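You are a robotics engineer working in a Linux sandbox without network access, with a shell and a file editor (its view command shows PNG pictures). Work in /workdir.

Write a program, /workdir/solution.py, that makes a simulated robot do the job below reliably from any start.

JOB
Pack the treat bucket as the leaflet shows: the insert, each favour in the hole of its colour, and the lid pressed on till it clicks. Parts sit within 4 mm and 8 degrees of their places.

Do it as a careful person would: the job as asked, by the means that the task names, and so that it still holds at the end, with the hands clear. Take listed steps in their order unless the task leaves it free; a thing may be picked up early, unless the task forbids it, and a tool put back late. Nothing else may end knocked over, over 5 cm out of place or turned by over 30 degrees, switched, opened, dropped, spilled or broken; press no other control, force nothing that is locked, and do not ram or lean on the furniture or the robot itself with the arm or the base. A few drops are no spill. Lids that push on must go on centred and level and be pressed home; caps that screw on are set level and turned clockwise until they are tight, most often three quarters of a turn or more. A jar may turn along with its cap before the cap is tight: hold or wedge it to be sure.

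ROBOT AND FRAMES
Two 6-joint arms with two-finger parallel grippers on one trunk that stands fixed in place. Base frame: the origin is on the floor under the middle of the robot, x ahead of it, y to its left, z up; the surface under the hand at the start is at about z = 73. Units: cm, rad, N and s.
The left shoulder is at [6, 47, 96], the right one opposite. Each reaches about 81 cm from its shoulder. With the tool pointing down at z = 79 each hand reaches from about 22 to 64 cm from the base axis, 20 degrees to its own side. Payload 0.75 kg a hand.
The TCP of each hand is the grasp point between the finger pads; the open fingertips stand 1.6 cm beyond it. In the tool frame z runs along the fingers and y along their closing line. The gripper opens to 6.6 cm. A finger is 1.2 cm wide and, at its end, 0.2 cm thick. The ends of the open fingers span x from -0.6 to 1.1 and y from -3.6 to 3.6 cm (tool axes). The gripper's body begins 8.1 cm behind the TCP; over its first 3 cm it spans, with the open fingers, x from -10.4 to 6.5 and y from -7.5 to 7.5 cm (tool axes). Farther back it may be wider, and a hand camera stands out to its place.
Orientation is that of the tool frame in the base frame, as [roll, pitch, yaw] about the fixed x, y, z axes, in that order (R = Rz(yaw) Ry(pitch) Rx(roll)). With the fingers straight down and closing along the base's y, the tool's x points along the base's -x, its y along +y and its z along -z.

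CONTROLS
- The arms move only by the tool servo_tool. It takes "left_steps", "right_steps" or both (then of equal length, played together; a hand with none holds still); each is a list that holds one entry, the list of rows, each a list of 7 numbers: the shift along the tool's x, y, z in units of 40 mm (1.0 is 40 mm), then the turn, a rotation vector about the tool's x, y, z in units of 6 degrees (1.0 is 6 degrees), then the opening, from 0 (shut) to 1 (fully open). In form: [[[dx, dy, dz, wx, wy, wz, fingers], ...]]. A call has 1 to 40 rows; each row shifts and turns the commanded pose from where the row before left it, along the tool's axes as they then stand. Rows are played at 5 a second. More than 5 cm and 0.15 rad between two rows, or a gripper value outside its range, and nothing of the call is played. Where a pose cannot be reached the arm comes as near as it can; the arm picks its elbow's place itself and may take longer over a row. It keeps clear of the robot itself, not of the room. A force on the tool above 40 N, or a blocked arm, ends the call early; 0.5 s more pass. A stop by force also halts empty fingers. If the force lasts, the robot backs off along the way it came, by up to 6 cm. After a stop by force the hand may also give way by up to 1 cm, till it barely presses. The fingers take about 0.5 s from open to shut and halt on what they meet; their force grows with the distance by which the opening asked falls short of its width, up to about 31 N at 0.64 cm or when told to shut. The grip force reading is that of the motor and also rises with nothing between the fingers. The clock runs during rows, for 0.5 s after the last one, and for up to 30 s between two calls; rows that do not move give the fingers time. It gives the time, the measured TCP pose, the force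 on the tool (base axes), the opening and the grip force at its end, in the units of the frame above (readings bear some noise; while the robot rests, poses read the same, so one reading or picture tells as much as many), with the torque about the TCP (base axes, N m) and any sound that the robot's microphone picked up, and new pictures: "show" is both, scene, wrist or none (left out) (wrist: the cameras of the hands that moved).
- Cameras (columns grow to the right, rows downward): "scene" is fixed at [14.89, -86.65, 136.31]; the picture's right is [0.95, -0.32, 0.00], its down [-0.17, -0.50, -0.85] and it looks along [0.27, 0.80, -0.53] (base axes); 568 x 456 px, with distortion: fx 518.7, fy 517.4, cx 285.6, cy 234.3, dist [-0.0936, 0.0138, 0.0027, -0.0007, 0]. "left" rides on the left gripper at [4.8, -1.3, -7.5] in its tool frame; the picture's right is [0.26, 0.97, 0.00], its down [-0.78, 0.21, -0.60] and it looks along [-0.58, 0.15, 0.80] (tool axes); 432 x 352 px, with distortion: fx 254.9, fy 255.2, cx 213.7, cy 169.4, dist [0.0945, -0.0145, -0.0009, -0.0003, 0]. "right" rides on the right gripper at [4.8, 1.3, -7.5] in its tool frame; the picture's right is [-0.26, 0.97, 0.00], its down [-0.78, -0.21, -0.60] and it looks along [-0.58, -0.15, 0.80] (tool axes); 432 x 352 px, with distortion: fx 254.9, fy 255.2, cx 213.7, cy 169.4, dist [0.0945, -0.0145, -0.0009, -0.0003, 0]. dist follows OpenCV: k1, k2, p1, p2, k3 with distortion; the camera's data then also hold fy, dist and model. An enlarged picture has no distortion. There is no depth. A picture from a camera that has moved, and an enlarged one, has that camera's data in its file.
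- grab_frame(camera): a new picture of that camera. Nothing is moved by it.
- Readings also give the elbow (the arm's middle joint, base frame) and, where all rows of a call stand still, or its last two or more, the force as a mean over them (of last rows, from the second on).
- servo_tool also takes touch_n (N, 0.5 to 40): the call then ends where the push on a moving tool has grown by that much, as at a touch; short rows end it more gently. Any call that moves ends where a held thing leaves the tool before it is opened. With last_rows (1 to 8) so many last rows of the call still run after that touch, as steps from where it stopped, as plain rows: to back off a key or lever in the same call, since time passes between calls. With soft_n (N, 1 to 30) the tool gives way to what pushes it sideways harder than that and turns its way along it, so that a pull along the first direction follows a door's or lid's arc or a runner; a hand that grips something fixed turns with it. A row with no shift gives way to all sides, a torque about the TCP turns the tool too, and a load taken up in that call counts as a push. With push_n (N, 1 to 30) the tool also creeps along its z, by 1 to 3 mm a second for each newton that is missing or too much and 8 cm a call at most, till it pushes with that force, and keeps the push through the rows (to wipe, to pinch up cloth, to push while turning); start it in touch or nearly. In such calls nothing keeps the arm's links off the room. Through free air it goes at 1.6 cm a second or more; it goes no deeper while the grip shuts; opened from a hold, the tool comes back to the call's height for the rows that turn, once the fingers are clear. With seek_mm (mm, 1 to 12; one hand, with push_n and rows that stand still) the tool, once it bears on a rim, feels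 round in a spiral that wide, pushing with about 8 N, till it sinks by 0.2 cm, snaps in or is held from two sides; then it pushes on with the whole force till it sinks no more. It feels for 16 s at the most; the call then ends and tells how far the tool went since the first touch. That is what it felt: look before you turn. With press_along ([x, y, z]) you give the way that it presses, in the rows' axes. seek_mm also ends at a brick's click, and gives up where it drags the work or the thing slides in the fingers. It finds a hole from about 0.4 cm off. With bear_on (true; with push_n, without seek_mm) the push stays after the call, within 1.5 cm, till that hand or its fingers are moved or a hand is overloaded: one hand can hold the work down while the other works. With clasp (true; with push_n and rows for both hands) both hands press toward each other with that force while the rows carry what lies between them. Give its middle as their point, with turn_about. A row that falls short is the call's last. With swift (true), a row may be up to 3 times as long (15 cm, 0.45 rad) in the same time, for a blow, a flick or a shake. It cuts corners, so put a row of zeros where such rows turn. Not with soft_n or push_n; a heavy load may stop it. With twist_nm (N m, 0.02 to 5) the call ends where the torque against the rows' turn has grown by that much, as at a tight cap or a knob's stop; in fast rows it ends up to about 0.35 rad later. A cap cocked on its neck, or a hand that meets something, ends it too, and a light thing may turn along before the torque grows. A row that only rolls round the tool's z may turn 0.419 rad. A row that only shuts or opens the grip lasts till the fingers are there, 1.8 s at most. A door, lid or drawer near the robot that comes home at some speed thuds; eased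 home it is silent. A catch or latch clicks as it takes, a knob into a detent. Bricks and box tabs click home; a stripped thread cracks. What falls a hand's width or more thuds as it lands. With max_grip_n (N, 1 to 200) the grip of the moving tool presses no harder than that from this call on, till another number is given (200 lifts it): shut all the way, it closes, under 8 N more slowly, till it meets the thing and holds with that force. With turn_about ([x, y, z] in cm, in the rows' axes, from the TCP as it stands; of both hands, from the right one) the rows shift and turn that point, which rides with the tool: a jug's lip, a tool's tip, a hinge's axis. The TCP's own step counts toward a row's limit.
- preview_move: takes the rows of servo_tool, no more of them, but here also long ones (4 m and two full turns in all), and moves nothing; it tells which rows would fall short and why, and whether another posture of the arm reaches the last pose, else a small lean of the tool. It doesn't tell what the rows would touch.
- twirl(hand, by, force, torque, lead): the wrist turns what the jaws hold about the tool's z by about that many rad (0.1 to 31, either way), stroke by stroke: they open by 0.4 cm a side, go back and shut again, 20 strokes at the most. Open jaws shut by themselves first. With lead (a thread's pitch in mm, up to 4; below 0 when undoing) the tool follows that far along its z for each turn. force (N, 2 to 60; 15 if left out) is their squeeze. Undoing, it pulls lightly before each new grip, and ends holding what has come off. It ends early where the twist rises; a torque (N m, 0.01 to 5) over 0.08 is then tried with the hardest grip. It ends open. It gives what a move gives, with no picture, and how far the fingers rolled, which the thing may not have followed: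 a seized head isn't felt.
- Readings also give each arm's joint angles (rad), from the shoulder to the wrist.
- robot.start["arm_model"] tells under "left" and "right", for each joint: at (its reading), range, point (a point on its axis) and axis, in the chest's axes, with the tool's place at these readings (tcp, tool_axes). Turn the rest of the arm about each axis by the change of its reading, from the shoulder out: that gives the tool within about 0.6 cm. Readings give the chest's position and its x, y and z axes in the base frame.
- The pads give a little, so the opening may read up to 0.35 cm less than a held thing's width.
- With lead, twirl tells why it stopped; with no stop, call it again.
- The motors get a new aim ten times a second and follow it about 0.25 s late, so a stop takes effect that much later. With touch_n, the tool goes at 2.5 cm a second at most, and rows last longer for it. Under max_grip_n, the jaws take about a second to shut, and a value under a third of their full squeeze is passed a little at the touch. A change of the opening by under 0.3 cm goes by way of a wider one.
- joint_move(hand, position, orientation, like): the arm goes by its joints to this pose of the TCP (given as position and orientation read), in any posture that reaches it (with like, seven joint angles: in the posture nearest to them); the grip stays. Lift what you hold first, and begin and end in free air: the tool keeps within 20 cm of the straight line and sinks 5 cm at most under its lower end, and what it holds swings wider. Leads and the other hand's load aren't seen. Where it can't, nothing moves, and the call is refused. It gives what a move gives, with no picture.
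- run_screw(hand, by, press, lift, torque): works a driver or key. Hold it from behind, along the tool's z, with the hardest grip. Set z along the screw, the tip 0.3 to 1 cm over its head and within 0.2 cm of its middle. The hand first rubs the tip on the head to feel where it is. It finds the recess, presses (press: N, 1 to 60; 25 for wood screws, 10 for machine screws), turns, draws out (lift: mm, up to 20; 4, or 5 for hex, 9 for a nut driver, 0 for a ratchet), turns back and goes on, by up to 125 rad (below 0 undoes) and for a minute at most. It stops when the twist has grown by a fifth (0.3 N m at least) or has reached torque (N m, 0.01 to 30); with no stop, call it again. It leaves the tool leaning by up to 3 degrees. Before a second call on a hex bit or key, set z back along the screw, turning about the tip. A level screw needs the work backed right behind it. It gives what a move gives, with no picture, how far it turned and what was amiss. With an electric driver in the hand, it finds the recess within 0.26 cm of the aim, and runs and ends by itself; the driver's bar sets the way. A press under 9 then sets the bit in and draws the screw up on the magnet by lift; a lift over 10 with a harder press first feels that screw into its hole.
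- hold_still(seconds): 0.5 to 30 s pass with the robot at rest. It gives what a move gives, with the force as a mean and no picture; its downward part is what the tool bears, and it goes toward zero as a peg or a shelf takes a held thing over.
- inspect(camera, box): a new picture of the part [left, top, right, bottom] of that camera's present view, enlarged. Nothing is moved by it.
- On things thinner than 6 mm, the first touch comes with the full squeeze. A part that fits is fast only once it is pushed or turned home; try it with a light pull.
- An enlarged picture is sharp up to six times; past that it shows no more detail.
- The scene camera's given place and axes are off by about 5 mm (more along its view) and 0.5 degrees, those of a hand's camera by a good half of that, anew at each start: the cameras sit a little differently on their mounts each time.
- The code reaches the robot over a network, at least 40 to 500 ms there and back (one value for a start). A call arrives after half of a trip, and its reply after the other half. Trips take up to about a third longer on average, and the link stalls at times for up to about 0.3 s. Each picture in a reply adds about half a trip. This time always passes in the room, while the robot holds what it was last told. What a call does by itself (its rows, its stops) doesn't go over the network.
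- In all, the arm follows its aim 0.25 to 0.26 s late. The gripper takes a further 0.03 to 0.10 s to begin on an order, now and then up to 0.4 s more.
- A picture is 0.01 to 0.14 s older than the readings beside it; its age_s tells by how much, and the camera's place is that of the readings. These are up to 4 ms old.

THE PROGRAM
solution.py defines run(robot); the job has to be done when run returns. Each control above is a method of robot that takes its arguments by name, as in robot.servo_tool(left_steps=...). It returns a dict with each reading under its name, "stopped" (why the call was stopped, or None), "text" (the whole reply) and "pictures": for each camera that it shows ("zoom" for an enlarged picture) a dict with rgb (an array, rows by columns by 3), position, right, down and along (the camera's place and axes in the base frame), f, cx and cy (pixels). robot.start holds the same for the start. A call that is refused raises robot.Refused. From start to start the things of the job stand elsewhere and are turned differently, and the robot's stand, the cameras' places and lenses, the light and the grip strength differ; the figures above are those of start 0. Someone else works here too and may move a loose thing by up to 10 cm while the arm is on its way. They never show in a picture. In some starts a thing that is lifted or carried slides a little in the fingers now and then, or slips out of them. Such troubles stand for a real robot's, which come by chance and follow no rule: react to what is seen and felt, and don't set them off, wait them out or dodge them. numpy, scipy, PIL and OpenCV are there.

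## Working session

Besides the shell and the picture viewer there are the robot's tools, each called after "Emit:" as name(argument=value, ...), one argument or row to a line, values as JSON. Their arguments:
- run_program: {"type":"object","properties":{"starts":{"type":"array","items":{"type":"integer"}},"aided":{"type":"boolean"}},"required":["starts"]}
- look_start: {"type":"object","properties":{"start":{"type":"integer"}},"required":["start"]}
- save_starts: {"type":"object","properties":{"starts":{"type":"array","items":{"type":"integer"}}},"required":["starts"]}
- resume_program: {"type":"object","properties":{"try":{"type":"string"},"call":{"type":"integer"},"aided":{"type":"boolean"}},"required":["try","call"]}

Start 0 reads:
time: 0.0
left_position: [31.61, 72.78, 106.57]
left_orientation: [-3.121, -0.021, -3.138]
left_wrist_force: [0.2, 0.5, 1.0]
left_torque: [0.0, -0.01, 0.0]
left_grip_width: 6.6
left_gripper_force: 0.0
left_joint angles: [-0.789, 0.033, 0.0, 1.513, 0.0, 1.627, -0.785]
left_elbow: [10.91, 51.9, 125.81]
right_position: [32.79, -12.96, 101.11]
right_orientation: [-3.129, -0.009, -3.138]
right_wrist_force: [0.6, -0.3, 1.0]
right_torque: [-0.01, 0.05, 0.03]
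right_grip_width: 6.6
right_gripper_force: 0.1
right_joint angles: [0.904, 0.269, 0.0, 1.377, 0.0, 1.511, 0.899]
right_elbow: [14.49, -36.2, 123.3]
chest position: [0.0, 0.02, 96.0]
chest axes: [[1.0, 0.0, 0.0], [0.0, 1.0, 0.0], [0.0, 0.0, 1.0]]
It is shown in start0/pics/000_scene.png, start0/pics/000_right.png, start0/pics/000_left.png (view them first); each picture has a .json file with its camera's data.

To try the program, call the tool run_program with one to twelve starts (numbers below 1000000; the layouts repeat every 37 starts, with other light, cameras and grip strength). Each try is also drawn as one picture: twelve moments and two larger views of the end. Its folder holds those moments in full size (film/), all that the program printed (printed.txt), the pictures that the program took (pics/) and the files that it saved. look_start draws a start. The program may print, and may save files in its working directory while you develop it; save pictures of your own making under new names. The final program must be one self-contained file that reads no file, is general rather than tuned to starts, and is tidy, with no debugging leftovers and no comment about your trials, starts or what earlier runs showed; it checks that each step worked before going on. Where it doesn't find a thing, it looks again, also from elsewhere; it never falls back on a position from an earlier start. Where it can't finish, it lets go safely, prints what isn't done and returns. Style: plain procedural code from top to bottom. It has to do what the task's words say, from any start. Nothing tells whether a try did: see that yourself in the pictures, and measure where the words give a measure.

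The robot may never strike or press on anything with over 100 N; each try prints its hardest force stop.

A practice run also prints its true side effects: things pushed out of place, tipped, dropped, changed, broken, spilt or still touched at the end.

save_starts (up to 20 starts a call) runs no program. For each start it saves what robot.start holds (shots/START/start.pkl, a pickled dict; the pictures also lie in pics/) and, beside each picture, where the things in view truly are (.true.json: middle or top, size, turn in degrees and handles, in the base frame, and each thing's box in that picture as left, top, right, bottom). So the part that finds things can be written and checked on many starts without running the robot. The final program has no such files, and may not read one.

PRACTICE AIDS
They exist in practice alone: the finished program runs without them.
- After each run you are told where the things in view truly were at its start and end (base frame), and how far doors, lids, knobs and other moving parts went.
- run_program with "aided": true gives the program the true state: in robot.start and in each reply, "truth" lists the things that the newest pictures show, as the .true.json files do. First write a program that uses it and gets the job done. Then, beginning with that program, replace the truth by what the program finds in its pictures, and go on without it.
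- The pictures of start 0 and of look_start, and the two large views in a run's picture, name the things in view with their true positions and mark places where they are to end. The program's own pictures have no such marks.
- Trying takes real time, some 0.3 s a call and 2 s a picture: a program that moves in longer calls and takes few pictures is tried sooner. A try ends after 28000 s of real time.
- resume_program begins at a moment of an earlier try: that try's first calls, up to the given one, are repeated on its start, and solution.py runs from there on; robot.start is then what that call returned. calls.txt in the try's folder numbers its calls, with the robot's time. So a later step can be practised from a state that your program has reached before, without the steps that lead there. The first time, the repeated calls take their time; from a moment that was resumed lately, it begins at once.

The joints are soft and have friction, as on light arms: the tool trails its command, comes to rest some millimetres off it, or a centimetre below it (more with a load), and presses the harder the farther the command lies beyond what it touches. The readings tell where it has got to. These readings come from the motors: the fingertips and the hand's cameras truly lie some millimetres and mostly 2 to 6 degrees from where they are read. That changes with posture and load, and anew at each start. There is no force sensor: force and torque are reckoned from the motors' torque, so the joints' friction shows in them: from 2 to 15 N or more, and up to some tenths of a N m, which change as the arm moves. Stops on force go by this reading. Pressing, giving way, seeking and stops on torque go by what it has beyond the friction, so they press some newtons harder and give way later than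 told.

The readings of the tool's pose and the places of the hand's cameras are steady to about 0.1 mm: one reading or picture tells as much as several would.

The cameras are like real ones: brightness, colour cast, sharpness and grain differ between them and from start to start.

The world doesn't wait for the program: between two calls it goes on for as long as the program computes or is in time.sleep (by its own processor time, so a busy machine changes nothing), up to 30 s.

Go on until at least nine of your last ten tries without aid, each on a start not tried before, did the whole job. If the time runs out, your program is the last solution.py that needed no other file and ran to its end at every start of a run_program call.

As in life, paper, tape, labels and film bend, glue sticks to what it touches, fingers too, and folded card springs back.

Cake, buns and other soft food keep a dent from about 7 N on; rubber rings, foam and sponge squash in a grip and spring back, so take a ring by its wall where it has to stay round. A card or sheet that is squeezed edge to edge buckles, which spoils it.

```bash
cd /workdir; ls -laR . | head -50; cat start0/pics/*.json; nproc; free -g; python3 -c "import numpy, scipy, cv2, PIL; print(numpy.__version__, scipy.__version__, cv2.__version__)"
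```

```text
.:
total 16
drwxr-xr-x  4 agent agent 4096 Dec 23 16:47 .
drwxr-xr-x 22 root  root  4096 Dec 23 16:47 ..
drwxr-xr-x  2 agent agent 4096 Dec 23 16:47 pics
drwxr-xr-x  3 agent agent 4096 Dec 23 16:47 start0

./pics:
total 8
drwxr-xr-x 2 agent agent 4096 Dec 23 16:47 .
drwxr-xr-x 4 agent agent 4096 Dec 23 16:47 ..

./start0:
total 12
drwxr-xr-x 3 agent agent 4096 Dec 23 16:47 .
drwxr-xr-x 4 agent agent 4096 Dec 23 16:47 ..
drwxr-xr-x 2 agent agent 4096 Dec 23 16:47 pics

./start0/pics:
total 868
drwxr-xr-x 2 agent agent   4096 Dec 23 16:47 .
drwxr-xr-x 3 agent agent   4096 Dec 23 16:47 ..
-rw-r--r-- 1 agent agent    276 Jan  1  1970 000_left.json
-rw-r--r-- 1 agent agent 218162 Jan  1  1970 000_left.png
-rw-r--r-- 1 agent agent    277 Jan  1  1970 000_right.json
-rw-r--r-- 1 agent agent 225502 Jan  1  1970 000_right.png
-rw-r--r-- 1 agent agent    276 Jan  1  1970 000_scene.json
-rw-r--r-- 1 agent agent 417787 Jan  1  1970 000_scene.png
{"position": [26.95, 71.63, 114.18], "right": [-0.2609, 0.9653, -0.0137], "down": [0.7874, 0.221, 0.5754], "along": [0.5584, 0.1394, -0.8177], "f": 254.9, "cx": 213.7, "cy": 169.4, "fy": 255.2, "dist": [0.0945, -0.0145, -0.0009, -0.0003, 0], "model": "radial", "age_s": 0.029}{"position": [28.16, -11.42, 108.67], "right": [0.2508, 0.968, -0.0128], "down": [0.7827, -0.195, 0.5912], "along": [0.5697, -0.1583, -0.8064], "f": 254.9, "cx": 213.7, "cy": 169.4, "fy": 255.2, "dist": [0.0945, -0.0145, -0.0009, -0.0003, 0], "model": "radial", "age_s": 0.027}{"position": [14.89, -86.65, 136.31], "right": [0.9468, -0.3217, 0.0], "down": [-0.1701, -0.5007, -0.8487], "along": [0.2731, 0.8036, -0.5288], "f": 518.7, "cx": 285.6, "cy": 234.3, "fy": 517.4, "dist": [-0.0936, 0.0138, 0.0027, -0.0007, 0], "model": "radial", "age_s": 0.095}2
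               total        used        free      shared  buff/cache   available
Mem:               3           0           3           0           0           3
Swap:              0           0           0
2.3.5 1.16.1 4.12.0
```

View /workdir/start0/pics/000_scene.png

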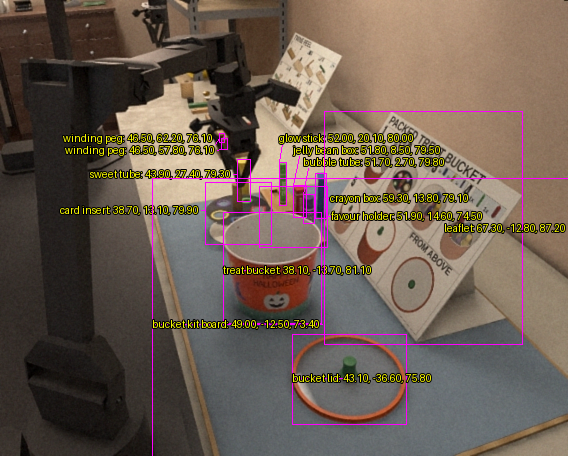

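View /workdir/start0/pics/000_right.png

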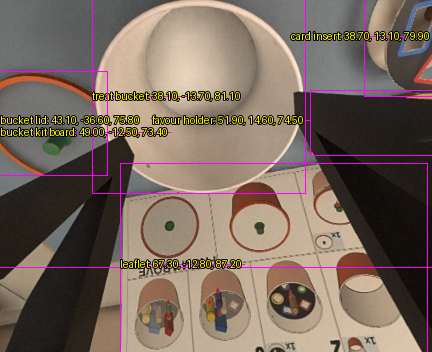

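View /workdir/start0/pics/000_left.png

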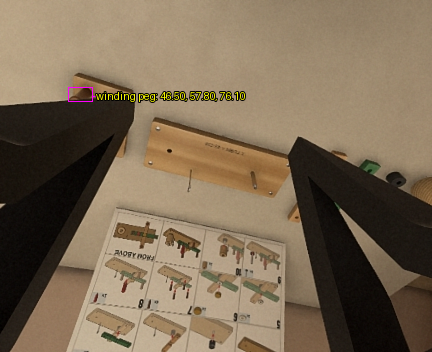

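Emit:
save_starts(
  starts=[0,1,2,3,4,5,6,7,8,9,10,11,12,13,14,15,16,17,18,19],
)

```text
shots/0: start.pkl, pics/000_scene.true.json, pics/000_right.true.json, pics/000_left.true.json
shots/1: start.pkl, pics/000_scene.true.json, pics/000_right.true.json, pics/000_left.true.json
shots/2: start.pkl, pics/000_scene.true.json, pics/000_right.true.json, pics/000_left.true.json
shots/3: start.pkl, pics/000_scene.true.json, pics/000_right.true.json, pics/000_left.true.json
shots/4: start.pkl, pics/000_scene.true.json, pics/000_right.true.json, pics/000_left.true.json
shots/5: start.pkl, pics/000_scene.true.json, pics/000_right.true.json, pics/000_left.true.json
shots/6: start.pkl, pics/000_scene.true.json, pics/000_right.true.json, pics/000_left.true.json
shots/7: start.pkl, pics/000_scene.true.json, pics/000_right.true.json, pics/000_left.true.json
shots/8: start.pkl, pics/000_scene.true.json, pics/000_right.true.json, pics/000_left.true.json
shots/9: start.pkl, pics/000_scene.true.json, pics/000_right.true.json, pics/000_left.true.json
shots/10: start.pkl, pics/000_scene.true.json, pics/000_right.true.json, pics/000_left.true.json
shots/11: start.pkl, pics/000_scene.true.json, pics/000_right.true.json, pics/000_left.true.json
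shots/12: start.pkl, pics/000_scene.true.json, pics/000_right.true.json, pics/000_left.true.json
shots/13: start.pkl, pics/000_scene.true.json, pics/000_right.true.json, pics/000_left.true.json
shots/14: start.pkl, pics/000_scene.true.json, pics/000_right.true.json, pics/000_left.true.json
shots/15: start.pkl, pics/000_scene.true.json, pics/000_right.true.json, pics/000_left.true.json
shots/16: start.pkl, pics/000_scene.true.json, pics/000_right.true.json, pics/000_left.true.json
shots/17: start.pkl, pics/000_scene.true.json, pics/000_right.true.json, pics/000_left.true.json
shots/18: start.pkl, pics/000_scene.true.json, pics/000_right.true.json, pics/000_left.true.json
shots/19: start.pkl, pics/000_scene.true.json, pics/000_right.true.json, pics/000_left.true.json
```

```bash
cd /workdir; ls -R shots/0; cat shots/0/pics/000_scene.true.json; echo; python3 -c "
import pickle
d=pickle.load(open('shots/0/start.pkl','rb'))
for k,v in d.items():
    if k=='pictures':
        for c,p in v.items(): print(c,{a:(b if a!='rgb' else b.shape) for a,b in p.items()})
    else: print(k,':',v)
"
```

```text
shots/0:
pics
start.pkl

shots/0/pics:
000_left.json
000_left.png
000_left.true.json
000_right.json
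000_right.png
000_right.true.json
000_scene.json
000_scene.png
000_scene.true.json
{"time_s": 0.0, "things": [{"name": "treat bucket", "centre": [38.1, -13.7, 81.1], "size": [17.4, 17.4, 14.4], "yaw": -103.0, "tilt": 0, "foot_top_z": [73.9, 88.3], "box": [223, 212, 321, 323]}, {"name": "card insert", "centre": [38.7, 13.1, 79.9], "size": [14.8, 14.8, 12.0], "yaw": 176.0, "tilt": 0, "foot_top_z": [73.9, 85.9], "box": [205, 182, 271, 244]}, {"name": "bubble tube", "centre": [51.7, 2.7, 79.8], "size": [2.2, 2.2, 11.4], "yaw": -91.0, "tilt": 0, "foot_top_z": [74.1, 85.5], "box": [303, 194, 314, 223]}, {"name": "sweet tube", "centre": [43.9, 27.4, 79.3], "size": [2.9, 2.9, 10.8], "yaw": -140.0, "tilt": 0, "foot_top_z": [73.9, 84.7], "box": [237, 159, 250, 201]}, {"name": "crayon box", "centre": [59.3, 13.8, 79.1], "size": [3.6, 1.7, 10.4], "yaw": -108.0, "tilt": 0, "foot_top_z": [73.9, 84.3], "box": [315, 173, 326, 218]}, {"name": "jelly bean box", "centre": [51.8, 8.5, 79.5], "size": [2.2, 2.2, 10.8], "yaw": -91.0, "tilt": 0, "foot_top_z": [74.1, 84.9], "box": [293, 185, 306, 217]}, {"name": "glow stick", "centre": [52.0, 20.1, 80.0], "size": [1.6, 1.6, 11.8], "yaw": -91.0, "tilt": 0, "foot_top_z": [74.1, 85.9], "box": [279, 162, 286, 205]}, {"name": "bucket lid", "centre": [43.1, -36.6, 75.8], "size": [18.2, 18.2, 3.7], "yaw": 103.0, "tilt": 0, "foot_top_z": [73.9, 77.6], "box": [292, 334, 406, 424]}, {"name": "bucket kit board", "centre": [49.0, -12.5, 73.4], "size": [86.0, 58.0, 0.9], "yaw": -91.0, "tilt": 0, "foot_top_z": [73.0, 73.9], "box": [152, 178, 586, 476]}, {"name": "winding peg", "centre": [46.5, 62.2, 76.1], "size": [1.8, 1.8, 5.7], "yaw": -90.0, "tilt": 0, "foot_top_z": [73.3, 79.0], "box": [219, 133, 224, 142]}, {"name": "winding peg", "centre": [46.5, 57.8,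 76.1], "size": [1.8, 1.8, 5.7], "yaw": -90.0, "tilt": 0, "foot_top_z": [73.3, 79.0], "box": [221, 138, 227, 149]}, {"name": "leaflet", "centre": [67.3, -12.8, 87.2], "size": [42.0, 19.3, 26.5], "yaw": -91.0, "tilt": 0, "foot_top_z": [73.9, 100.4], "box": [324, 111, 522, 344]}, {"name": "favour holder", "centre": [51.9, 14.6, 74.5], "size": [28.7, 7.0, 1.2], "yaw": -91.0, "tilt": 0, "foot_top_z": [73.9, 75.1], "box": [259, 186, 327, 247]}]}
stopped : None
text : time: 0.0
left_position: [31.61, 72.78, 106.57]
left_orientation: [-3.121, -0.021, -3.138]
left_wrist_force: [0.2, 0.5, 1.0]
left_torque: [0.0, -0.01, 0.0]
left_grip_width: 6.6
left_gripper_force: 0.0
left_joint angles: [-0.789, 0.033, 0.0, 1.513, 0.0, 1.627, -0.785]
left_elbow: [10.91, 51.9, 125.81]
right_position: [32.79, -12.96, 101.11]
right_orientation: [-3.129, -0.009, -3.138]
right_wrist_force: [0.6, -0.3, 1.0]
right_torque: [-0.01, 0.05, 0.03]
right_grip_width: 6.6
right_gripper_force: 0.1
right_joint angles: [0.904, 0.269, 0.0, 1.377, 0.0, 1.511, 0.899]
right_elbow: [14.49, -36.2, 123.3]
chest position: [0.0, 0.02, 96.0]
chest axes: [[1.0, 0.0, 0.0], [0.0, 1.0, 0.0], [0.0, 0.0, 1.0]]
time : 0.0
left_position : [31.61, 72.78, 106.57]
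left_orientation : [-3.121, -0.021, -3.138]
left_wrist_force : [0.2, 0.5, 1.0]
left_torque : [0.0, -0.01, 0.0]
left_grip_width : 6.6
left_gripper_force : 0.0
left_joint angles : [-0.789, 0.033, 0.0, 1.513, 0.0, 1.627, -0.785]
left_elbow : [10.91, 51.9, 125.81]
right_position : [32.79, -12.96, 101.11]
right_orientation : [-3.129, -0.009, -3.138]
right_wrist_force : [0.6, -0.3, 1.0]
right_torque : [-0.01, 0.05, 0.03]
right_grip_width : 6.6
right_gripper_force : 0.1
right_joint angles : [0.904, 0.269, 0.0, 1.377, 0.0, 1.511, 0.899]
right_elbow : [14.49, -36.2, 123.3]
chest position : [0.0, 0.02, 96.0]
chest axes : [[1.0, 0.0, 0.0], [0.0, 1.0, 0.0], [0.0, 0.0, 1.0]]
scene {'position': array([ 14.89, -86.65, 136.31]), 'right': array([ 0.9468, -0.3217,  0.    ]), 'down': array([-0.1701, -0.5007, -0.8487]), 'along': array([ 0.2731,  0.8036, -0.5288]), 'f': 518.7, 'cx': 285.6, 'cy': 234.3, 'fy': 517.4, 'dist': array([-0.0936,  0.0138,  0.0027, -0.0007,  0.    ]), 'model': 'radial', 'age_s': 0.095, 'rgb': (456, 568, 3)}
right {'position': array([ 28.16, -11.42, 108.67]), 'right': array([ 0.2508,  0.968 , -0.0128]), 'down': array([ 0.7827, -0.195 ,  0.5912]), 'along': array([ 0.5697, -0.1583, -0.8064]), 'f': 254.9, 'cx': 213.7, 'cy': 169.4, 'fy': 255.2, 'dist': array([ 0.0945, -0.0145, -0.0009, -0.0003,  0.    ]), 'model': 'radial', 'age_s': 0.027, 'rgb': (352, 432, 3)}
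left {'position': array([ 26.95,  71.63, 114.18]), 'right': array([-0.2609,  0.9653, -0.0137]), 'down': array([0.7874, 0.221 , 0.5754]), 'along': array([ 0.5584,  0.1394, -0.8177]), 'f': 254.9, 'cx': 213.7, 'cy': 169.4, 'fy': 255.2, 'dist': array([ 0.0945, -0.0145, -0.0009, -0.0003,  0.    ]), 'model': 'radial', 'age_s': 0.029, 'rgb': (352, 432, 3)}
arm_model : {'left': {'at': [-0.78889, 0.03246, 0.0, 1.51337, -0.0007, 1.62647, -0.7861], 'range': [[-3.05433, 3.05433], [-1.81514, 1.22173], [0.0, 0.0], [0.03491, 3.10669], [-3.05433, 3.05433], [-1.8326, 2.19911], [-3.05433, 3.05433]], 'point': [[6.0, 47.0, -4.8], [6.0, 47.0, 0.0], [6.0, 47.0, 0.0], [10.88, 51.91, 29.79], [24.97, 66.1, 30.29], [32.01, 73.19, 30.54], [31.78, 72.97, 20.07]], 'axis': [[0.0, 0.0, -1.0], [-0.7096, 0.7046, 0.0], [0.0, 0.0, 0.0], [-0.7096, 0.7046, 0.0], [-0.7044, -0.7093, -0.025], [-0.7096, 0.7046, 0.0006], [0.022, 0.0213, 0.9995]], 'slides': [False, False, False, False, False, False, False], 'tcp': [31.58, 72.77, 10.58], 'tool_axes': [[-0.9998, -0.0034, 0.0213], [-0.0039, 0.9998, -0.0212], [-0.0212, -0.0213, -0.9995]]}, 'right': {'at': [0.90356, 0.26861, 0.0, 1.37759, 0.0007, 1.51093, 0.89867], 'range': [[-3.05433, 3.05433], [-1.81514, 1.22173], [0.0, 0.0], [0.03491, 3.10669], [-3.05433, 3.05433], [-1.8326, 2.19911], [-3.05433, 3.05433]], 'point': [[6.0, -47.0, -4.81], [6.0, -47.0, 0.0], [6.0, -47.0, 0.0], [14.48, -36.24, 27.34], [26.82, -20.57, 25.84], [32.99, -12.74, 25.09], [32.89, -12.86, 14.61]], 'axis': [[0.0, 0.0, 1.0], [-0.7855, 0.6189, 0.0], [0.0, 0.0, 0.0], [-0.7855, 0.6189, 0.0], [0.6171, 0.7833, -0.0753], [-0.7854, 0.6189, 0.0007], [-0.0101, -0.0117, -0.9999]], 'slides': [False, False, False, False, False, False, False], 'tcp': [32.8, -12.97, 5.11], 'tool_axes': [[-0.9999, -0.0038, 0.0094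], [-0.004, 0.9999, -0.0116], [-0.0093, -0.0117, -0.9999]]}}
```

```bash
cd /workdir; mkdir -p dev out; cat > dev/ov.py <<'E'
import pickle,json,cv2,numpy as np,sys
ims=[]
for s in range(20):
    d=pickle.load(open(f'shots/{s}/start.pkl','rb'))
    ims.append(d['scene']['rgb'])
    t=json.load(open(f'shots/{s}/pics/000_scene.true.json'))
    print(s, 'scene',d['scene']['position'], d['scene']['rgb'].shape, 'L',d['left_position'],'R',d['right_position'],d['chest position'])
    for th in t['things']:
        print('    ',th['name'],th['centre'],th['size'],th['yaw'],th['foot_top_z'])
for k in range(0,20,6):
    sub=[cv2.resize(i,(568,456)) for i in ims[k:k+6]]
    while len(sub)<6: sub.append(sub[0]*0)
    m=np.vstack([np.hstack(sub[:3]),np.hstack(sub[3:])])
    cv2.imwrite(f'out/ov{k}.png',m[:,:,::-1])
E
python3 dev/ov.py | head -130
```

```text
Traceback (most recent call last):
  File "/workdir/dev/ov.py", line 5, in <module>
    ims.append(d['scene']['rgb'])
               ~^^^^^^^^^
KeyError: 'scene'
```

View /workdir/out/ov0.png

```text
The path /workdir/out/ov0.png does not exist. Please provide a valid path.
```

```bash
cd /workdir; sed -i "s/d\['scene'\]/d['pictures']['scene']/g" dev/ov.py; python3 dev/ov.py | grep -v -e 'winding' | head -150
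```

```text
0 scene [ 14.89 -86.65 136.31] (456, 568, 3) L [31.61, 72.78, 106.57] R [32.79, -12.96, 101.11] [0.0, 0.02, 96.0]
     treat bucket [38.1, -13.7, 81.1] [17.4, 17.4, 14.4] -103.0 [73.9, 88.3]
     card insert [38.7, 13.1, 79.9] [14.8, 14.8, 12.0] 176.0 [73.9, 85.9]
     bubble tube [51.7, 2.7, 79.8] [2.2, 2.2, 11.4] -91.0 [74.1, 85.5]
     sweet tube [43.9, 27.4, 79.3] [2.9, 2.9, 10.8] -140.0 [73.9, 84.7]
     crayon box [59.3, 13.8, 79.1] [3.6, 1.7, 10.4] -108.0 [73.9, 84.3]
     jelly bean box [51.8, 8.5, 79.5] [2.2, 2.2, 10.8] -91.0 [74.1, 84.9]
     glow stick [52.0, 20.1, 80.0] [1.6, 1.6, 11.8] -91.0 [74.1, 85.9]
     bucket lid [43.1, -36.6, 75.8] [18.2, 18.2, 3.7] 103.0 [73.9, 77.6]
     bucket kit board [49.0, -12.5, 73.4] [86.0, 58.0, 0.9] -91.0 [73.0, 73.9]
     leaflet [67.3, -12.8, 87.2] [42.0, 19.3, 26.5] -91.0 [73.9, 100.4]
     favour holder [51.9, 14.6, 74.5] [28.7, 7.0, 1.2] -91.0 [73.9, 75.1]
1 scene [ 13.24 -88.3  125.95] (456, 568, 3) L [36.66, 20.01, 104.48] R [27.82, -7.49, 105.87] [0.01, -0.0, 96.02]
     treat bucket [39.1, -12.0, 81.1] [17.4, 17.4, 14.4] -86.0 [73.9, 88.3]
     card insert [36.6, 11.8, 79.9] [14.8, 14.8, 12.0] -1.0 [73.9, 85.9]
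     bubble tube [51.0, 3.0, 79.8] [2.2, 2.2, 11.4] -87.0 [74.1, 85.5]
     sweet tube [58.0, 22.6, 79.3] [2.9, 2.9, 10.8] 11.0 [73.9, 84.7]
     crayon box [58.4, 28.6, 79.1] [3.6, 1.7, 10.4] -8.0 [73.9, 84.3]
     jelly bean box [50.7, 8.8, 79.5] [2.2, 2.2, 10.8] -87.0 [74.1, 84.9]
     glow stick [50.1, 20.4, 80.0] [1.6, 1.6, 11.8] -87.0 [74.1, 85.9]
     bucket lid [42.1, -36.3, 75.8] [18.2, 18.2, 3.7] -87.0 [73.9, 77.6]
     favour holder [50.4, 14.8, 74.5] [28.7, 7.0, 1.2] -87.0 [73.9, 75.1]
     bucket kit board [49.3, -12.4, 73.4] [86.0, 58.0, 0.9] -87.0 [73.0, 73.9]
2 scene [ -1.13 -84.56 130.74] (456, 568, 3) L [32.56, 13.72, 101.02] R [26.84, -10.55, 107.47] [-0.01, 0.0, 95.99]
     treat bucket [43.1, -18.9, 81.1] [17.4, 17.4, 14.4] -90.0 [73.9, 88.3]
     card insert [38.8, 2.6, 79.9] [14.8, 14.8, 12.0] -65.0 [73.9, 85.9]
     bubble tube [53.7, -3.7, 79.8] [2.2, 2.2, 11.4] -90.0 [74.1, 85.5]
     sweet tube [52.9, 31.3, 74.5] [2.9, 2.9, 10.8] -178.0 [72.4, 76.5]
     crayon box [61.7, 23.7, 79.1] [3.6, 1.7, 10.4] -62.0 [73.9, 84.3]
     jelly bean box [53.8, 2.1, 79.5] [2.2, 2.2, 10.8] -90.0 [74.1, 84.9]
     glow stick [53.9, 13.7, 80.0] [1.6, 1.6, 11.8] -90.0 [74.1, 85.9]
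     bucket lid [38.9, -41.3, 75.8] [18.2, 18.2, 3.7] 110.0 [73.9, 77.6]
     favour holder [53.8, 8.2, 74.5] [28.7, 7.0, 1.2] -90.0 [73.9, 75.1]
     bucket kit board [51.1, -19.0, 73.4] [86.0, 58.0, 0.9] -90.0 [73.0, 73.9]
3 scene [ -0.13 -76.23 124.94] (456, 568, 3) L [37.28, 18.75, 100.98] R [34.59, -6.9, 100.85] [-0.02, -0.01, 96.0]
     treat bucket [43.7, -9.4, 81.1] [17.4, 17.4, 14.4] -90.0 [73.9, 88.3]
     card insert [37.1, 12.1, 79.9] [14.8, 14.8, 12.0] -173.0 [73.9, 85.9]
     bubble tube [54.1, 6.0, 79.8] [2.2, 2.2, 11.4] -90.0 [74.1, 85.5]
     sweet tube [43.6, 29.7, 79.3] [2.9, 2.9, 10.8] 78.0 [73.9, 84.7]
     crayon box [63.0, 17.9, 79.1] [3.6, 1.7, 10.4] -142.0 [73.9, 84.3]
     jelly bean box [54.1, 11.8, 79.5] [2.2, 2.2, 10.8] -90.0 [74.1, 84.9]
     glow stick [54.1, 23.4, 80.0] [1.6, 1.6, 11.8] -90.0 [74.1, 85.9]
     bucket lid [41.3, -33.7, 75.8] [18.2, 18.2, 3.7] 178.0 [73.9, 77.6]
     favour holder [54.1, 17.8, 74.5] [28.7, 7.0, 1.2] -90.0 [73.9, 75.1]
     bucket kit board [51.7, -9.4, 73.4] [86.0, 58.0, 0.9] -90.0 [73.0, 73.9]
     leaflet [70.1, -9.3, 87.2] [42.0, 19.3, 26.5] -90.0 [73.9, 100.4]
4 scene [  21.28 -101.53  127.24] (456, 568, 3) L [34.5, 69.39, 104.34] R [35.1, -22.72, 105.52] [-0.02, -0.02, 95.99]
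     treat bucket [45.7, -19.5, 81.1] [17.4, 17.4, 14.4] 106.0 [73.9, 88.3]
     card insert [35.7, 1.7, 79.9] [14.8, 14.8, 12.0] -90.0 [73.9, 85.9]
     bubble tube [52.8, -1.6, 79.8] [2.2, 2.2, 11.4] -88.0 [74.1, 85.5]
     sweet tube [45.6, 18.8, 79.3] [2.9, 2.9, 10.8] 133.0 [73.9, 84.7]
     crayon box [46.2, 4.6, 79.1] [3.6, 1.7, 10.4] -60.0 [73.9, 84.3]
     jelly bean box [52.6, 4.2, 79.5] [2.2, 2.2, 10.8] -88.0 [74.1, 84.9]
     glow stick [52.1, 15.8, 80.0] [1.6, 1.6, 11.8] -88.0 [74.1, 85.9]
     bucket lid [46.5, -45.3, 75.8] [18.2, 18.2, 3.7] -57.0 [73.9, 77.6]
     crank handle [55.5, 57.2, 77.3] [2.2, 2.2, 8.1] -90.0 [73.3, 81.4]
     bucket kit board [51.0, -17.0, 73.4] [86.0, 58.0, 0.9] -88.0 [73.0, 73.9]
     spool spindle [55.5, 52.8, 79.0] [3.4, 3.4, 10.4] -90.0 [73.8, 84.2]
     leaflet [69.3, -16.2, 87.2] [42.0, 19.3, 26.5] -88.0 [73.9, 100.4]
5 scene [  4.28 -88.49 129.62] (456, 568, 3) L [26.55, 11.35, 107.62] R [26.69, -10.97, 108.77] [0.03, -0.01, 96.0]
     treat bucket [39.0, -14.5, 81.1] [17.4, 17.4, 14.4] -90.0 [73.9, 88.3]
     card insert [34.5, 7.0, 79.9] [14.8, 14.8, 12.0] -65.0 [73.9, 85.9]
     bubble tube [49.5, 0.8, 79.8] [2.2, 2.2, 11.4] -90.0 [74.1, 85.5]
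     sweet tube [58.7, 21.6, 79.3] [2.9, 2.9, 10.8] -80.0 [73.9, 84.7]
     crayon box [31.4, 19.8, 79.1] [3.6, 1.7, 10.4] -12.0 [73.9, 84.3]
     jelly bean box [49.5, 6.6, 79.5] [2.2, 2.2, 10.8] -90.0 [74.1, 84.9]
     glow stick [49.5, 18.2, 80.0] [1.6, 1.6, 11.8] -90.0 [74.1, 85.9]
     bucket lid [34.4, -36.1, 75.8] [18.2, 18.2, 3.7] 16.0 [73.9, 77.6]
     favour holder [49.5, 12.6, 74.5] [28.7, 7.0, 1.2] -90.0 [73.9, 75.1]
     bucket kit board [47.0, -14.5, 73.4] [86.0, 58.0, 0.9] -90.0 [73.0, 73.9]
6 scene [-15.17  48.05 110.5 ] (456, 568, 3) L [31.71, 15.64, 106.91] R [37.41, -18.45, 101.03] [0.01, -0.0, 95.99]
     treat bucket [44.0, -19.5, 81.1] [17.4, 17.4, 14.4] -90.0 [73.9, 88.3]
     card insert [39.5, 2.0, 79.9] [14.8, 14.8, 12.0] -65.0 [73.9, 85.9]
     bubble tube [54.5, -4.2, 79.8] [2.2, 2.2, 11.4] -90.0 [74.1, 85.5]
     sweet tube [63.3, 10.0, 79.3] [2.9, 2.9, 10.8] -102.0 [73.9, 84.7]
     crayon box [45.5, 19.6, 79.1] [3.6, 1.7, 10.4] 63.0 [73.9, 84.3]
     jelly bean box [54.5, 1.6, 79.5] [2.2, 2.2, 10.8] -90.0 [74.1, 84.9]
     glow stick [54.5, 13.2, 80.0] [1.6, 1.6, 11.8] -90.0 [74.1, 85.9]
     bucket lid [40.0, -46.7, 75.8] [18.2, 18.2, 3.7] 0.0 [73.9, 77.6]
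     bucket kit board [52.0, -19.5, 73.4] [86.0, 58.0, 0.9] -90.0 [73.0, 73.9]
     leaflet [70.4, -19.5, 87.2] [42.0, 19.3, 26.5] -90.0 [73.9, 100.4]
     favour holder [54.5, 7.6, 74.5] [28.7, 7.0, 1.2] -90.0 [73.9, 75.1]
7 scene [ 12.56  68.68 123.77] (456, 568, 3) L [31.94, 15.17, 106.17] R [27.19, -9.58, 105.99] [-0.01, 0.01, 95.99]
     treat bucket [38.8, -17.9, 81.1] [17.4, 17.4, 14.4] 179.0 [73.9, 88.3]
     card insert [33.2, 9.9, 79.9] [14.8, 14.8, 12.0] 60.0 [73.9, 85.9]
     bubble tube [49.5, 0.8, 79.8] [2.2, 2.2, 11.4] -90.0 [74.1, 85.5]
     sweet tube [49.2, -4.0, 79.3] [2.9, 2.9, 10.8] -46.0 [73.9, 84.7]
     crayon box [58.2, 23.4, 79.1] [3.6, 1.7, 10.4] -75.0 [73.9, 84.3]
     jelly bean box [49.5, 6.6, 79.5] [2.2, 2.2, 10.8] -90.0 [74.1, 84.9]
     glow stick [49.5, 18.2, 80.0] [1.6, 1.6, 11.8] -90.0 [74.1, 85.9]
     bucket lid [38.5, -38.0, 75.8] [18.2, 18.2, 3.7] -90.0 [73.9, 77.6]
     favour holder [49.5, 12.6, 74.5] [28.7, 7.0, 1.2] -90.0 [73.9, 75.1]
     bucket kit board [47.0, -14.5, 73.4] [86.0, 58.0, 0.9] -90.0 [73.0, 73.9]
     leaflet [65.4, -14.5, 87.2] [42.0, 19.3, 26.5] -90.0 [73.9, 100.4]
8 scene [-55.42 134.11 143.43] (456, 568, 3) L [33.1, 12.14, 101.04] R [33.49, -10.98, 101.04] [-0.01, 0.01, 96.02]
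     treat bucket [35.0, -15.3, 81.1] [17.4, 17.4, 14.4] -18.0 [73.9, 88.3]
     card insert [32.1, 16.9, 79.9] [14.8, 14.8, 12.0] 160.0 [73.9, 85.9]
     bubble tube [49.5, 0.8, 79.8] [2.2, 2.2, 11.4] -90.0 [74.1, 85.5]
     sweet tube [58.9, 35.3, 74.5] [2.9, 2.9, 10.8] -7.0 [72.4, 76.5]
     crayon box [57.4, 10.9, 79.1] [3.6, 1.7, 10.4] -114.0 [73.9, 84.3]
     jelly bean box [49.5, 6.6, 79.5] [2.2, 2.2, 10.8] -90.0 [74.1, 84.9]
     glow stick [49.5, 18.2, 80.0] [1.6, 1.6, 11.8] -90.0 [74.1, 85.9]
     bucket lid [42.6, -40.5, 75.8] [18.2, 18.2, 3.7] -175.0 [73.9, 77.6]
     bucket kit board [47.0, -14.5, 73.4] [86.0, 58.0, 0.9] -90.0 [73.0, 73.9]
     favour holder [49.5, 12.6, 74.5] [28.7, 7.0, 1.2] -90.0 [73.9, 75.1]
     leaflet [65.4, -14.5, 87.2] [42.0, 19.3, 26.5] -90.0 [73.9, 100.4]
9 scene [ -7.7  -84.3  126.25] (456, 568, 3) L [32.93, 12.69, 101.05] R [32.37, -13.92, 101.07] [0.01, 0.01, 96.0]
     treat bucket [40.1, -16.5, 81.1] [17.4, 17.4, 14.4] 96.0 [73.9, 88.3]
     card insert [36.3, 4.8, 79.9] [14.8, 14.8, 12.0] 45.0 [73.9, 85.9]
     bubble tube [52.1, 2.0, 79.8] [2.2, 2.2, 11.4] -89.0 [74.1, 85.5]
     sweet tube [44.5, 29.2, 79.3] [2.9, 2.9, 10.8] -128.0 [73.9, 84.7]
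     crayon box [57.8, 20.9, 79.1] [3.6, 1.7, 10.4] 36.0 [73.9, 84.3]
     jelly bean box [52.1, 7.8, 79.5] [2.2, 2.2, 10.8] -89.0 [74.1, 84.9]
     glow stick [52.0, 19.4, 80.0] [1.6, 1.6, 11.8] -89.0 [74.1, 85.9]
     bucket lid [44.7, -40.2, 75.8] [18.2, 18.2, 3.7] 6.0 [73.9, 77.6]
     bucket kit board [49.8, -13.4, 73.4] [86.0, 58.0, 0.9] -89.0 [73.0, 73.9]
     favour holder [52.0, 13.8, 74.5] [28.7, 7.0, 1.2] -89.0 [73.9, 75.1]
     leaflet [68.1, -13.2, 87.2] [42.0, 19.3, 26.5] -89.0 [73.9, 100.4]
10 scene [-17.67  46.05 127.63] (456, 568, 3) L [33.05, 12.51, 101.1] R [31.4, -16.13, 110.81] [0.01, -0.01, 95.99]
     treat bucket [40.5, -25.0, 81.1] [17.4, 17.4, 14.4] 175.0 [73.9, 88.3]
     card insert [33.1, 2.9, 79.9] [14.8, 14.8, 12.0] -145.0 [73.9, 85.9]
     bubble tube [49.6, -3.0, 79.8] [2.2, 2.2, 11.4] -88.0 [74.1, 85.5]
     sweet tube [41.6, 19.9, 79.3] [2.9, 2.9, 10.8] 60.0 [73.9, 84.7]
     crayon box [56.3, 11.5, 79.1] [3.6, 1.7, 10.4] 138.0 [73.9, 84.3]
     jelly bean box [49.4, 2.8, 79.5] [2.2, 2.2, 10.8] -88.0 [74.1, 84.9]
     glow stick [49.0, 14.4, 80.0] [1.6, 1.6, 11.8] -88.0 [74.1, 85.9]
     bucket lid [37.1, -49.4, 75.8] [18.2, 18.2, 3.7] -102.0 [73.9, 77.6]
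     favour holder [49.2, 8.9, 74.5] [28.7, 7.0, 1.2] -88.0 [73.9, 75.1]
     bucket kit board [47.6, -18.3, 73.4] [86.0, 58.0, 0.9] -88.0 [73.0, 73.9]
     leaflet [66.0, -17.7, 87.2] [42.0, 19.3, 26.5] -88.0 [73.9, 100.4]
11 scene [ 13.25  67.47 108.83] (456, 568, 3) L [37.67, 17.99, 100.96] R [26.58, -11.27, 107.47] [0.01, -0.01, 96.0]
     treat bucket [41.2, -13.4, 81.1] [17.4, 17.4, 14.4] -88.0 [73.9, 88.3]
     card insert [34.7, 10.4, 79.9] [14.8, 14.8, 12.0] 144.0 [73.9, 85.9]
     bubble tube [51.3, 2.2, 79.8] [2.2, 2.2, 11.4] -88.0 [74.1, 85.5]
     sweet tube [58.6, 12.9, 79.3] [2.9, 2.9, 10.8] 85.0 [73.9, 84.7]
     crayon box [54.0, -4.6, 79.1] [3.6, 1.7, 10.4] 44.0 [73.9, 84.3]
     jelly bean box [51.1, 8.0, 79.5] [2.2, 2.2, 10.8] -88.0 [74.1, 84.9]
     glow stick [50.7, 19.6, 80.0] [1.6, 1.6, 11.8] -88.0 [74.1, 85.9]
     bucket lid [41.1, -43.4, 75.8] [18.2, 18.2, 3.7] 30.0 [73.9, 77.6]
     favour holder [50.9, 14.0, 74.5] [28.7, 7.0, 1.2] -88.0 [73.9, 75.1]
     bucket kit board [49.2, -13.2, 73.4] [86.0, 58.0, 0.9] -88.0 [73.0, 73.9]
12 scene [ 10.78 -95.67 122.1 ] (456, 568, 3) L [30.89, 17.22, 109.61] R [34.01, -9.2, 100.97] [0.01, -0.01, 95.99]
     treat bucket [37.8, -13.4, 81.1] [17.4, 17.4, 14.4] 92.0 [73.9, 88.3]
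     card insert [36.4, 9.2, 79.9] [14.8, 14.8, 12.0] 138.0 [73.9, 85.9]
     bubble tube [52.6, 1.9, 79.8] [2.2, 2.2, 11.4] -91.0 [74.1, 85.5]
     sweet tube [40.6, 23.9, 79.3] [2.9, 2.9, 10.8] 58.0 [73.9, 84.7]
     crayon box [58.7, 26.8, 79.1] [3.6, 1.7, 10.4] 106.0 [73.9, 84.3]
     jelly bean box [52.8, 7.7, 79.5] [2.2, 2.2, 10.8] -91.0 [74.1, 84.9]
     glow stick [53.0, 19.3, 80.0] [1.6, 1.6, 11.8] -91.0 [74.1, 85.9]
     bucket lid [41.9, -42.9, 75.8] [18.2, 18.2, 3.7] 92.0 [73.9, 77.6]
```

View /workdir/out/ov0.png

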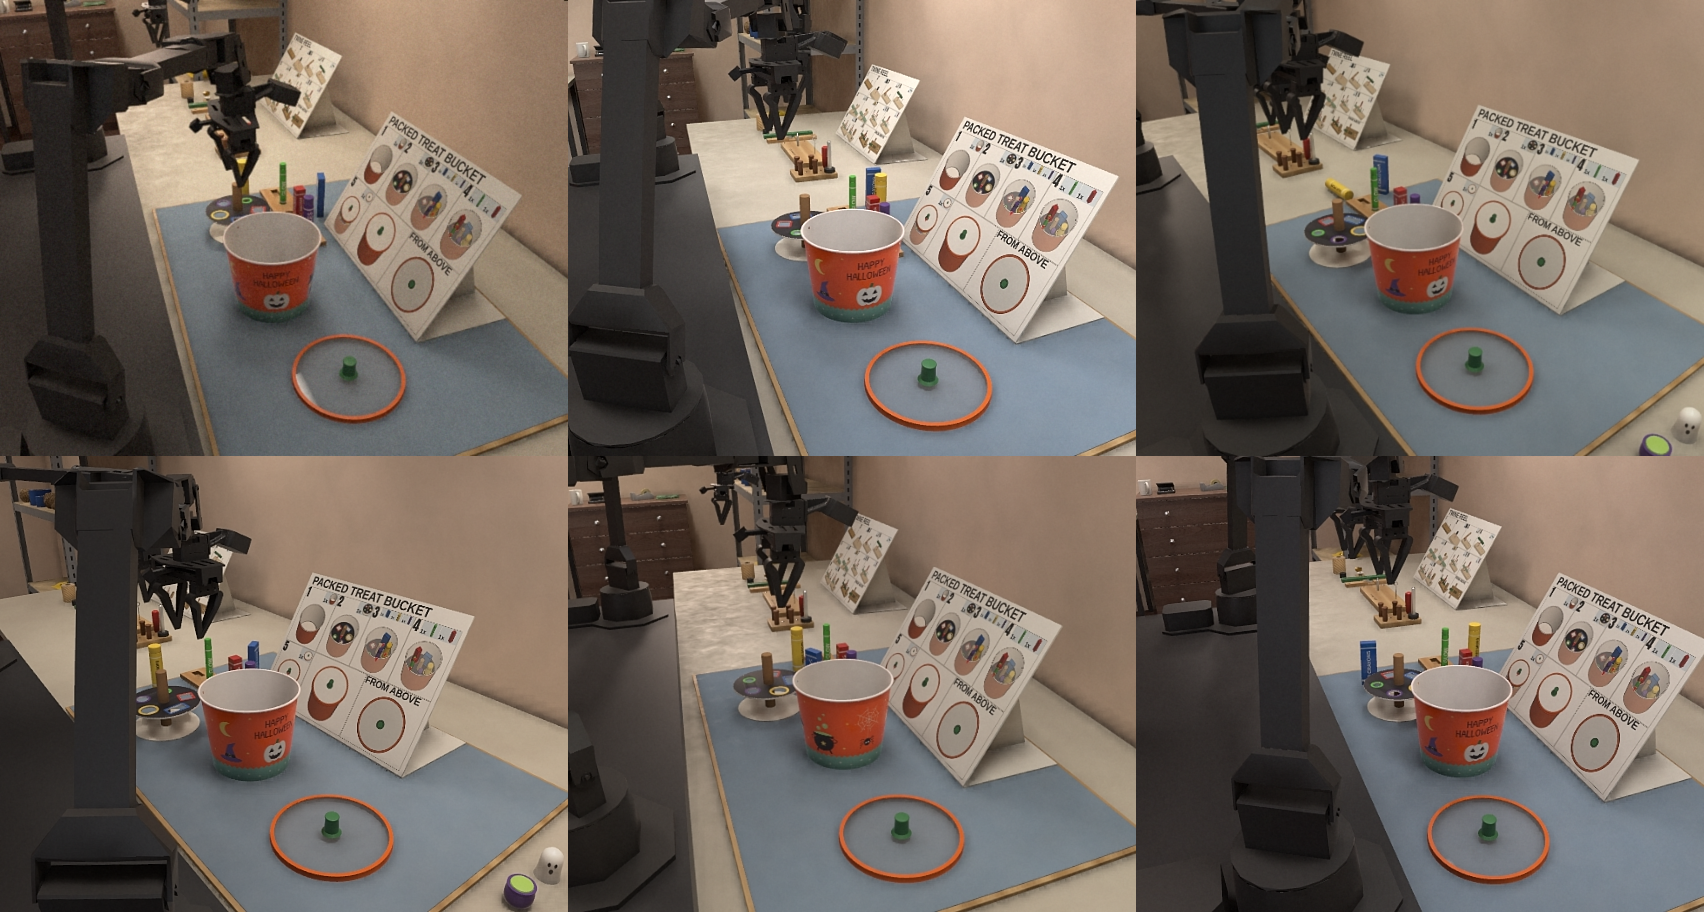

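View /workdir/out/ov6.png

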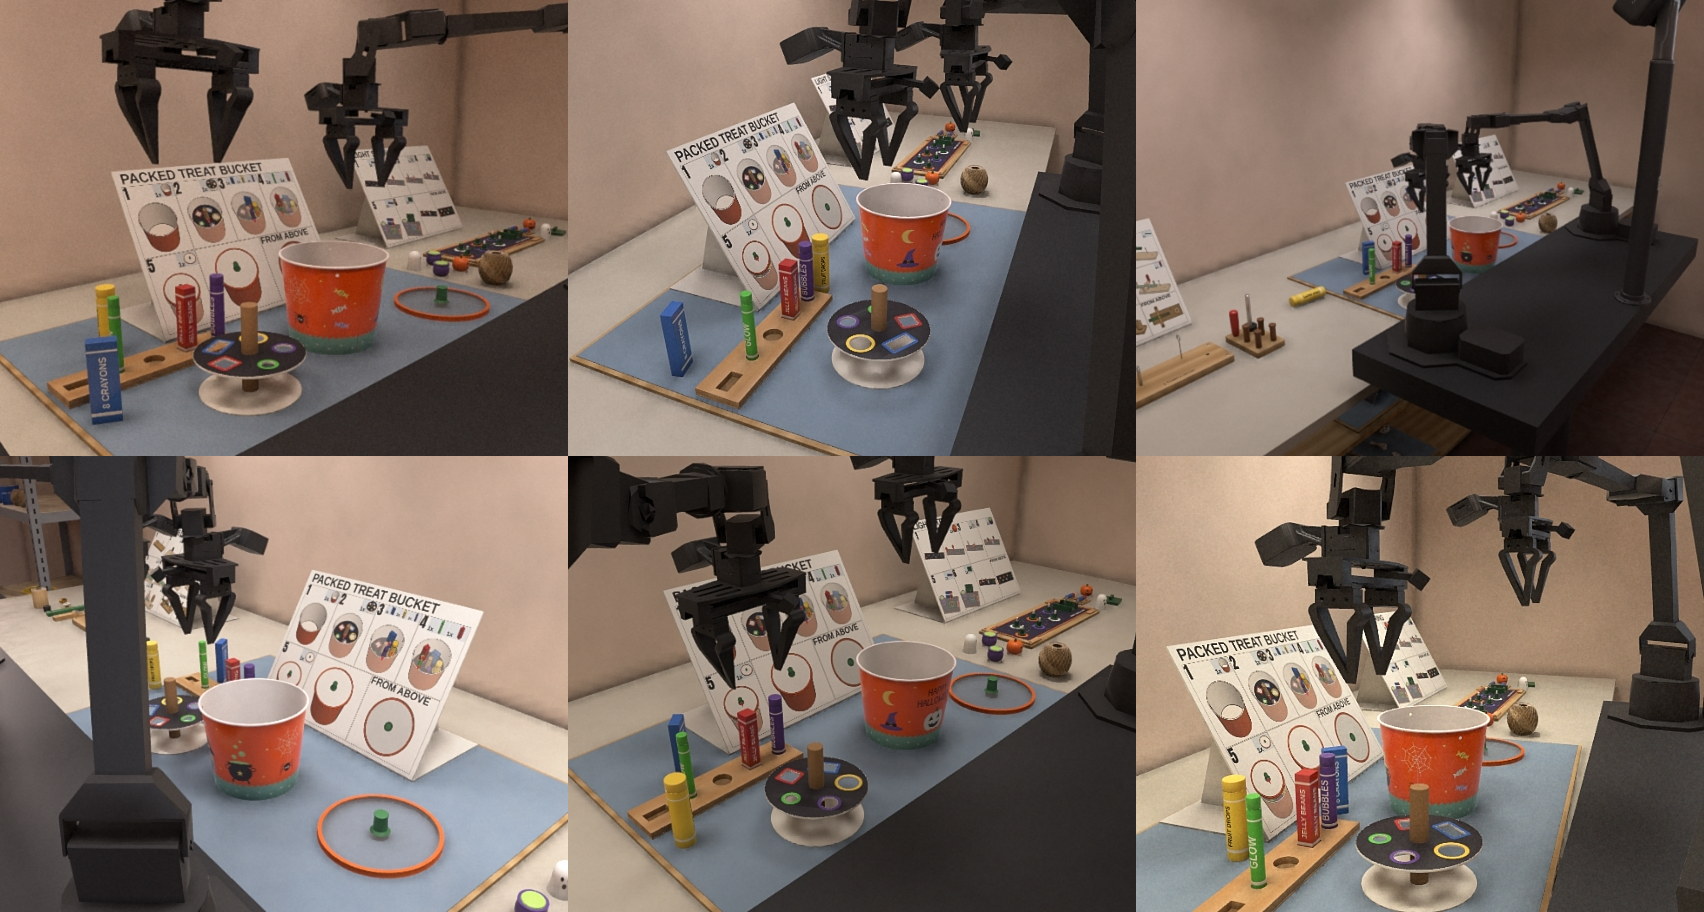

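Emit:
save_starts(
  starts=[20,21,22,23,24,25,26,27,28,29,30,31,32,33,34,35,36],
)

```text
shots/20: start.pkl, pics/000_scene.true.json, pics/000_right.true.json, pics/000_left.true.json
shots/21: start.pkl, pics/000_scene.true.json, pics/000_right.true.json, pics/000_left.true.json
shots/22: start.pkl, pics/000_scene.true.json, pics/000_right.true.json, pics/000_left.true.json
shots/23: start.pkl, pics/000_scene.true.json, pics/000_right.true.json, pics/000_left.true.json
shots/24: start.pkl, pics/000_scene.true.json, pics/000_right.true.json, pics/000_left.true.json
shots/25: start.pkl, pics/000_scene.true.json, pics/000_right.true.json, pics/000_left.true.json
shots/26: start.pkl, pics/000_scene.true.json, pics/000_right.true.json, pics/000_left.true.json
shots/27: start.pkl, pics/000_scene.true.json, pics/000_right.true.json, pics/000_left.true.json
shots/28: start.pkl, pics/000_scene.true.json, pics/000_right.true.json, pics/000_left.true.json
shots/29: start.pkl, pics/000_scene.true.json, pics/000_right.true.json, pics/000_left.true.json
shots/30: start.pkl, pics/000_scene.true.json, pics/000_right.true.json, pics/000_left.true.json
shots/31: start.pkl, pics/000_scene.true.json, pics/000_right.true.json, pics/000_left.true.json
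shots/32: start.pkl, pics/000_scene.true.json, pics/000_right.true.json, pics/000_left.true.json
shots/33: start.pkl, pics/000_scene.true.json, pics/000_right.true.json, pics/000_left.true.json
shots/34: start.pkl, pics/000_scene.true.json, pics/000_right.true.json, pics/000_left.true.json
shots/35: start.pkl, pics/000_scene.true.json, pics/000_right.true.json, pics/000_left.true.json
shots/36: start.pkl, pics/000_scene.true.json, pics/000_right.true.json, pics/000_left.true.json
```

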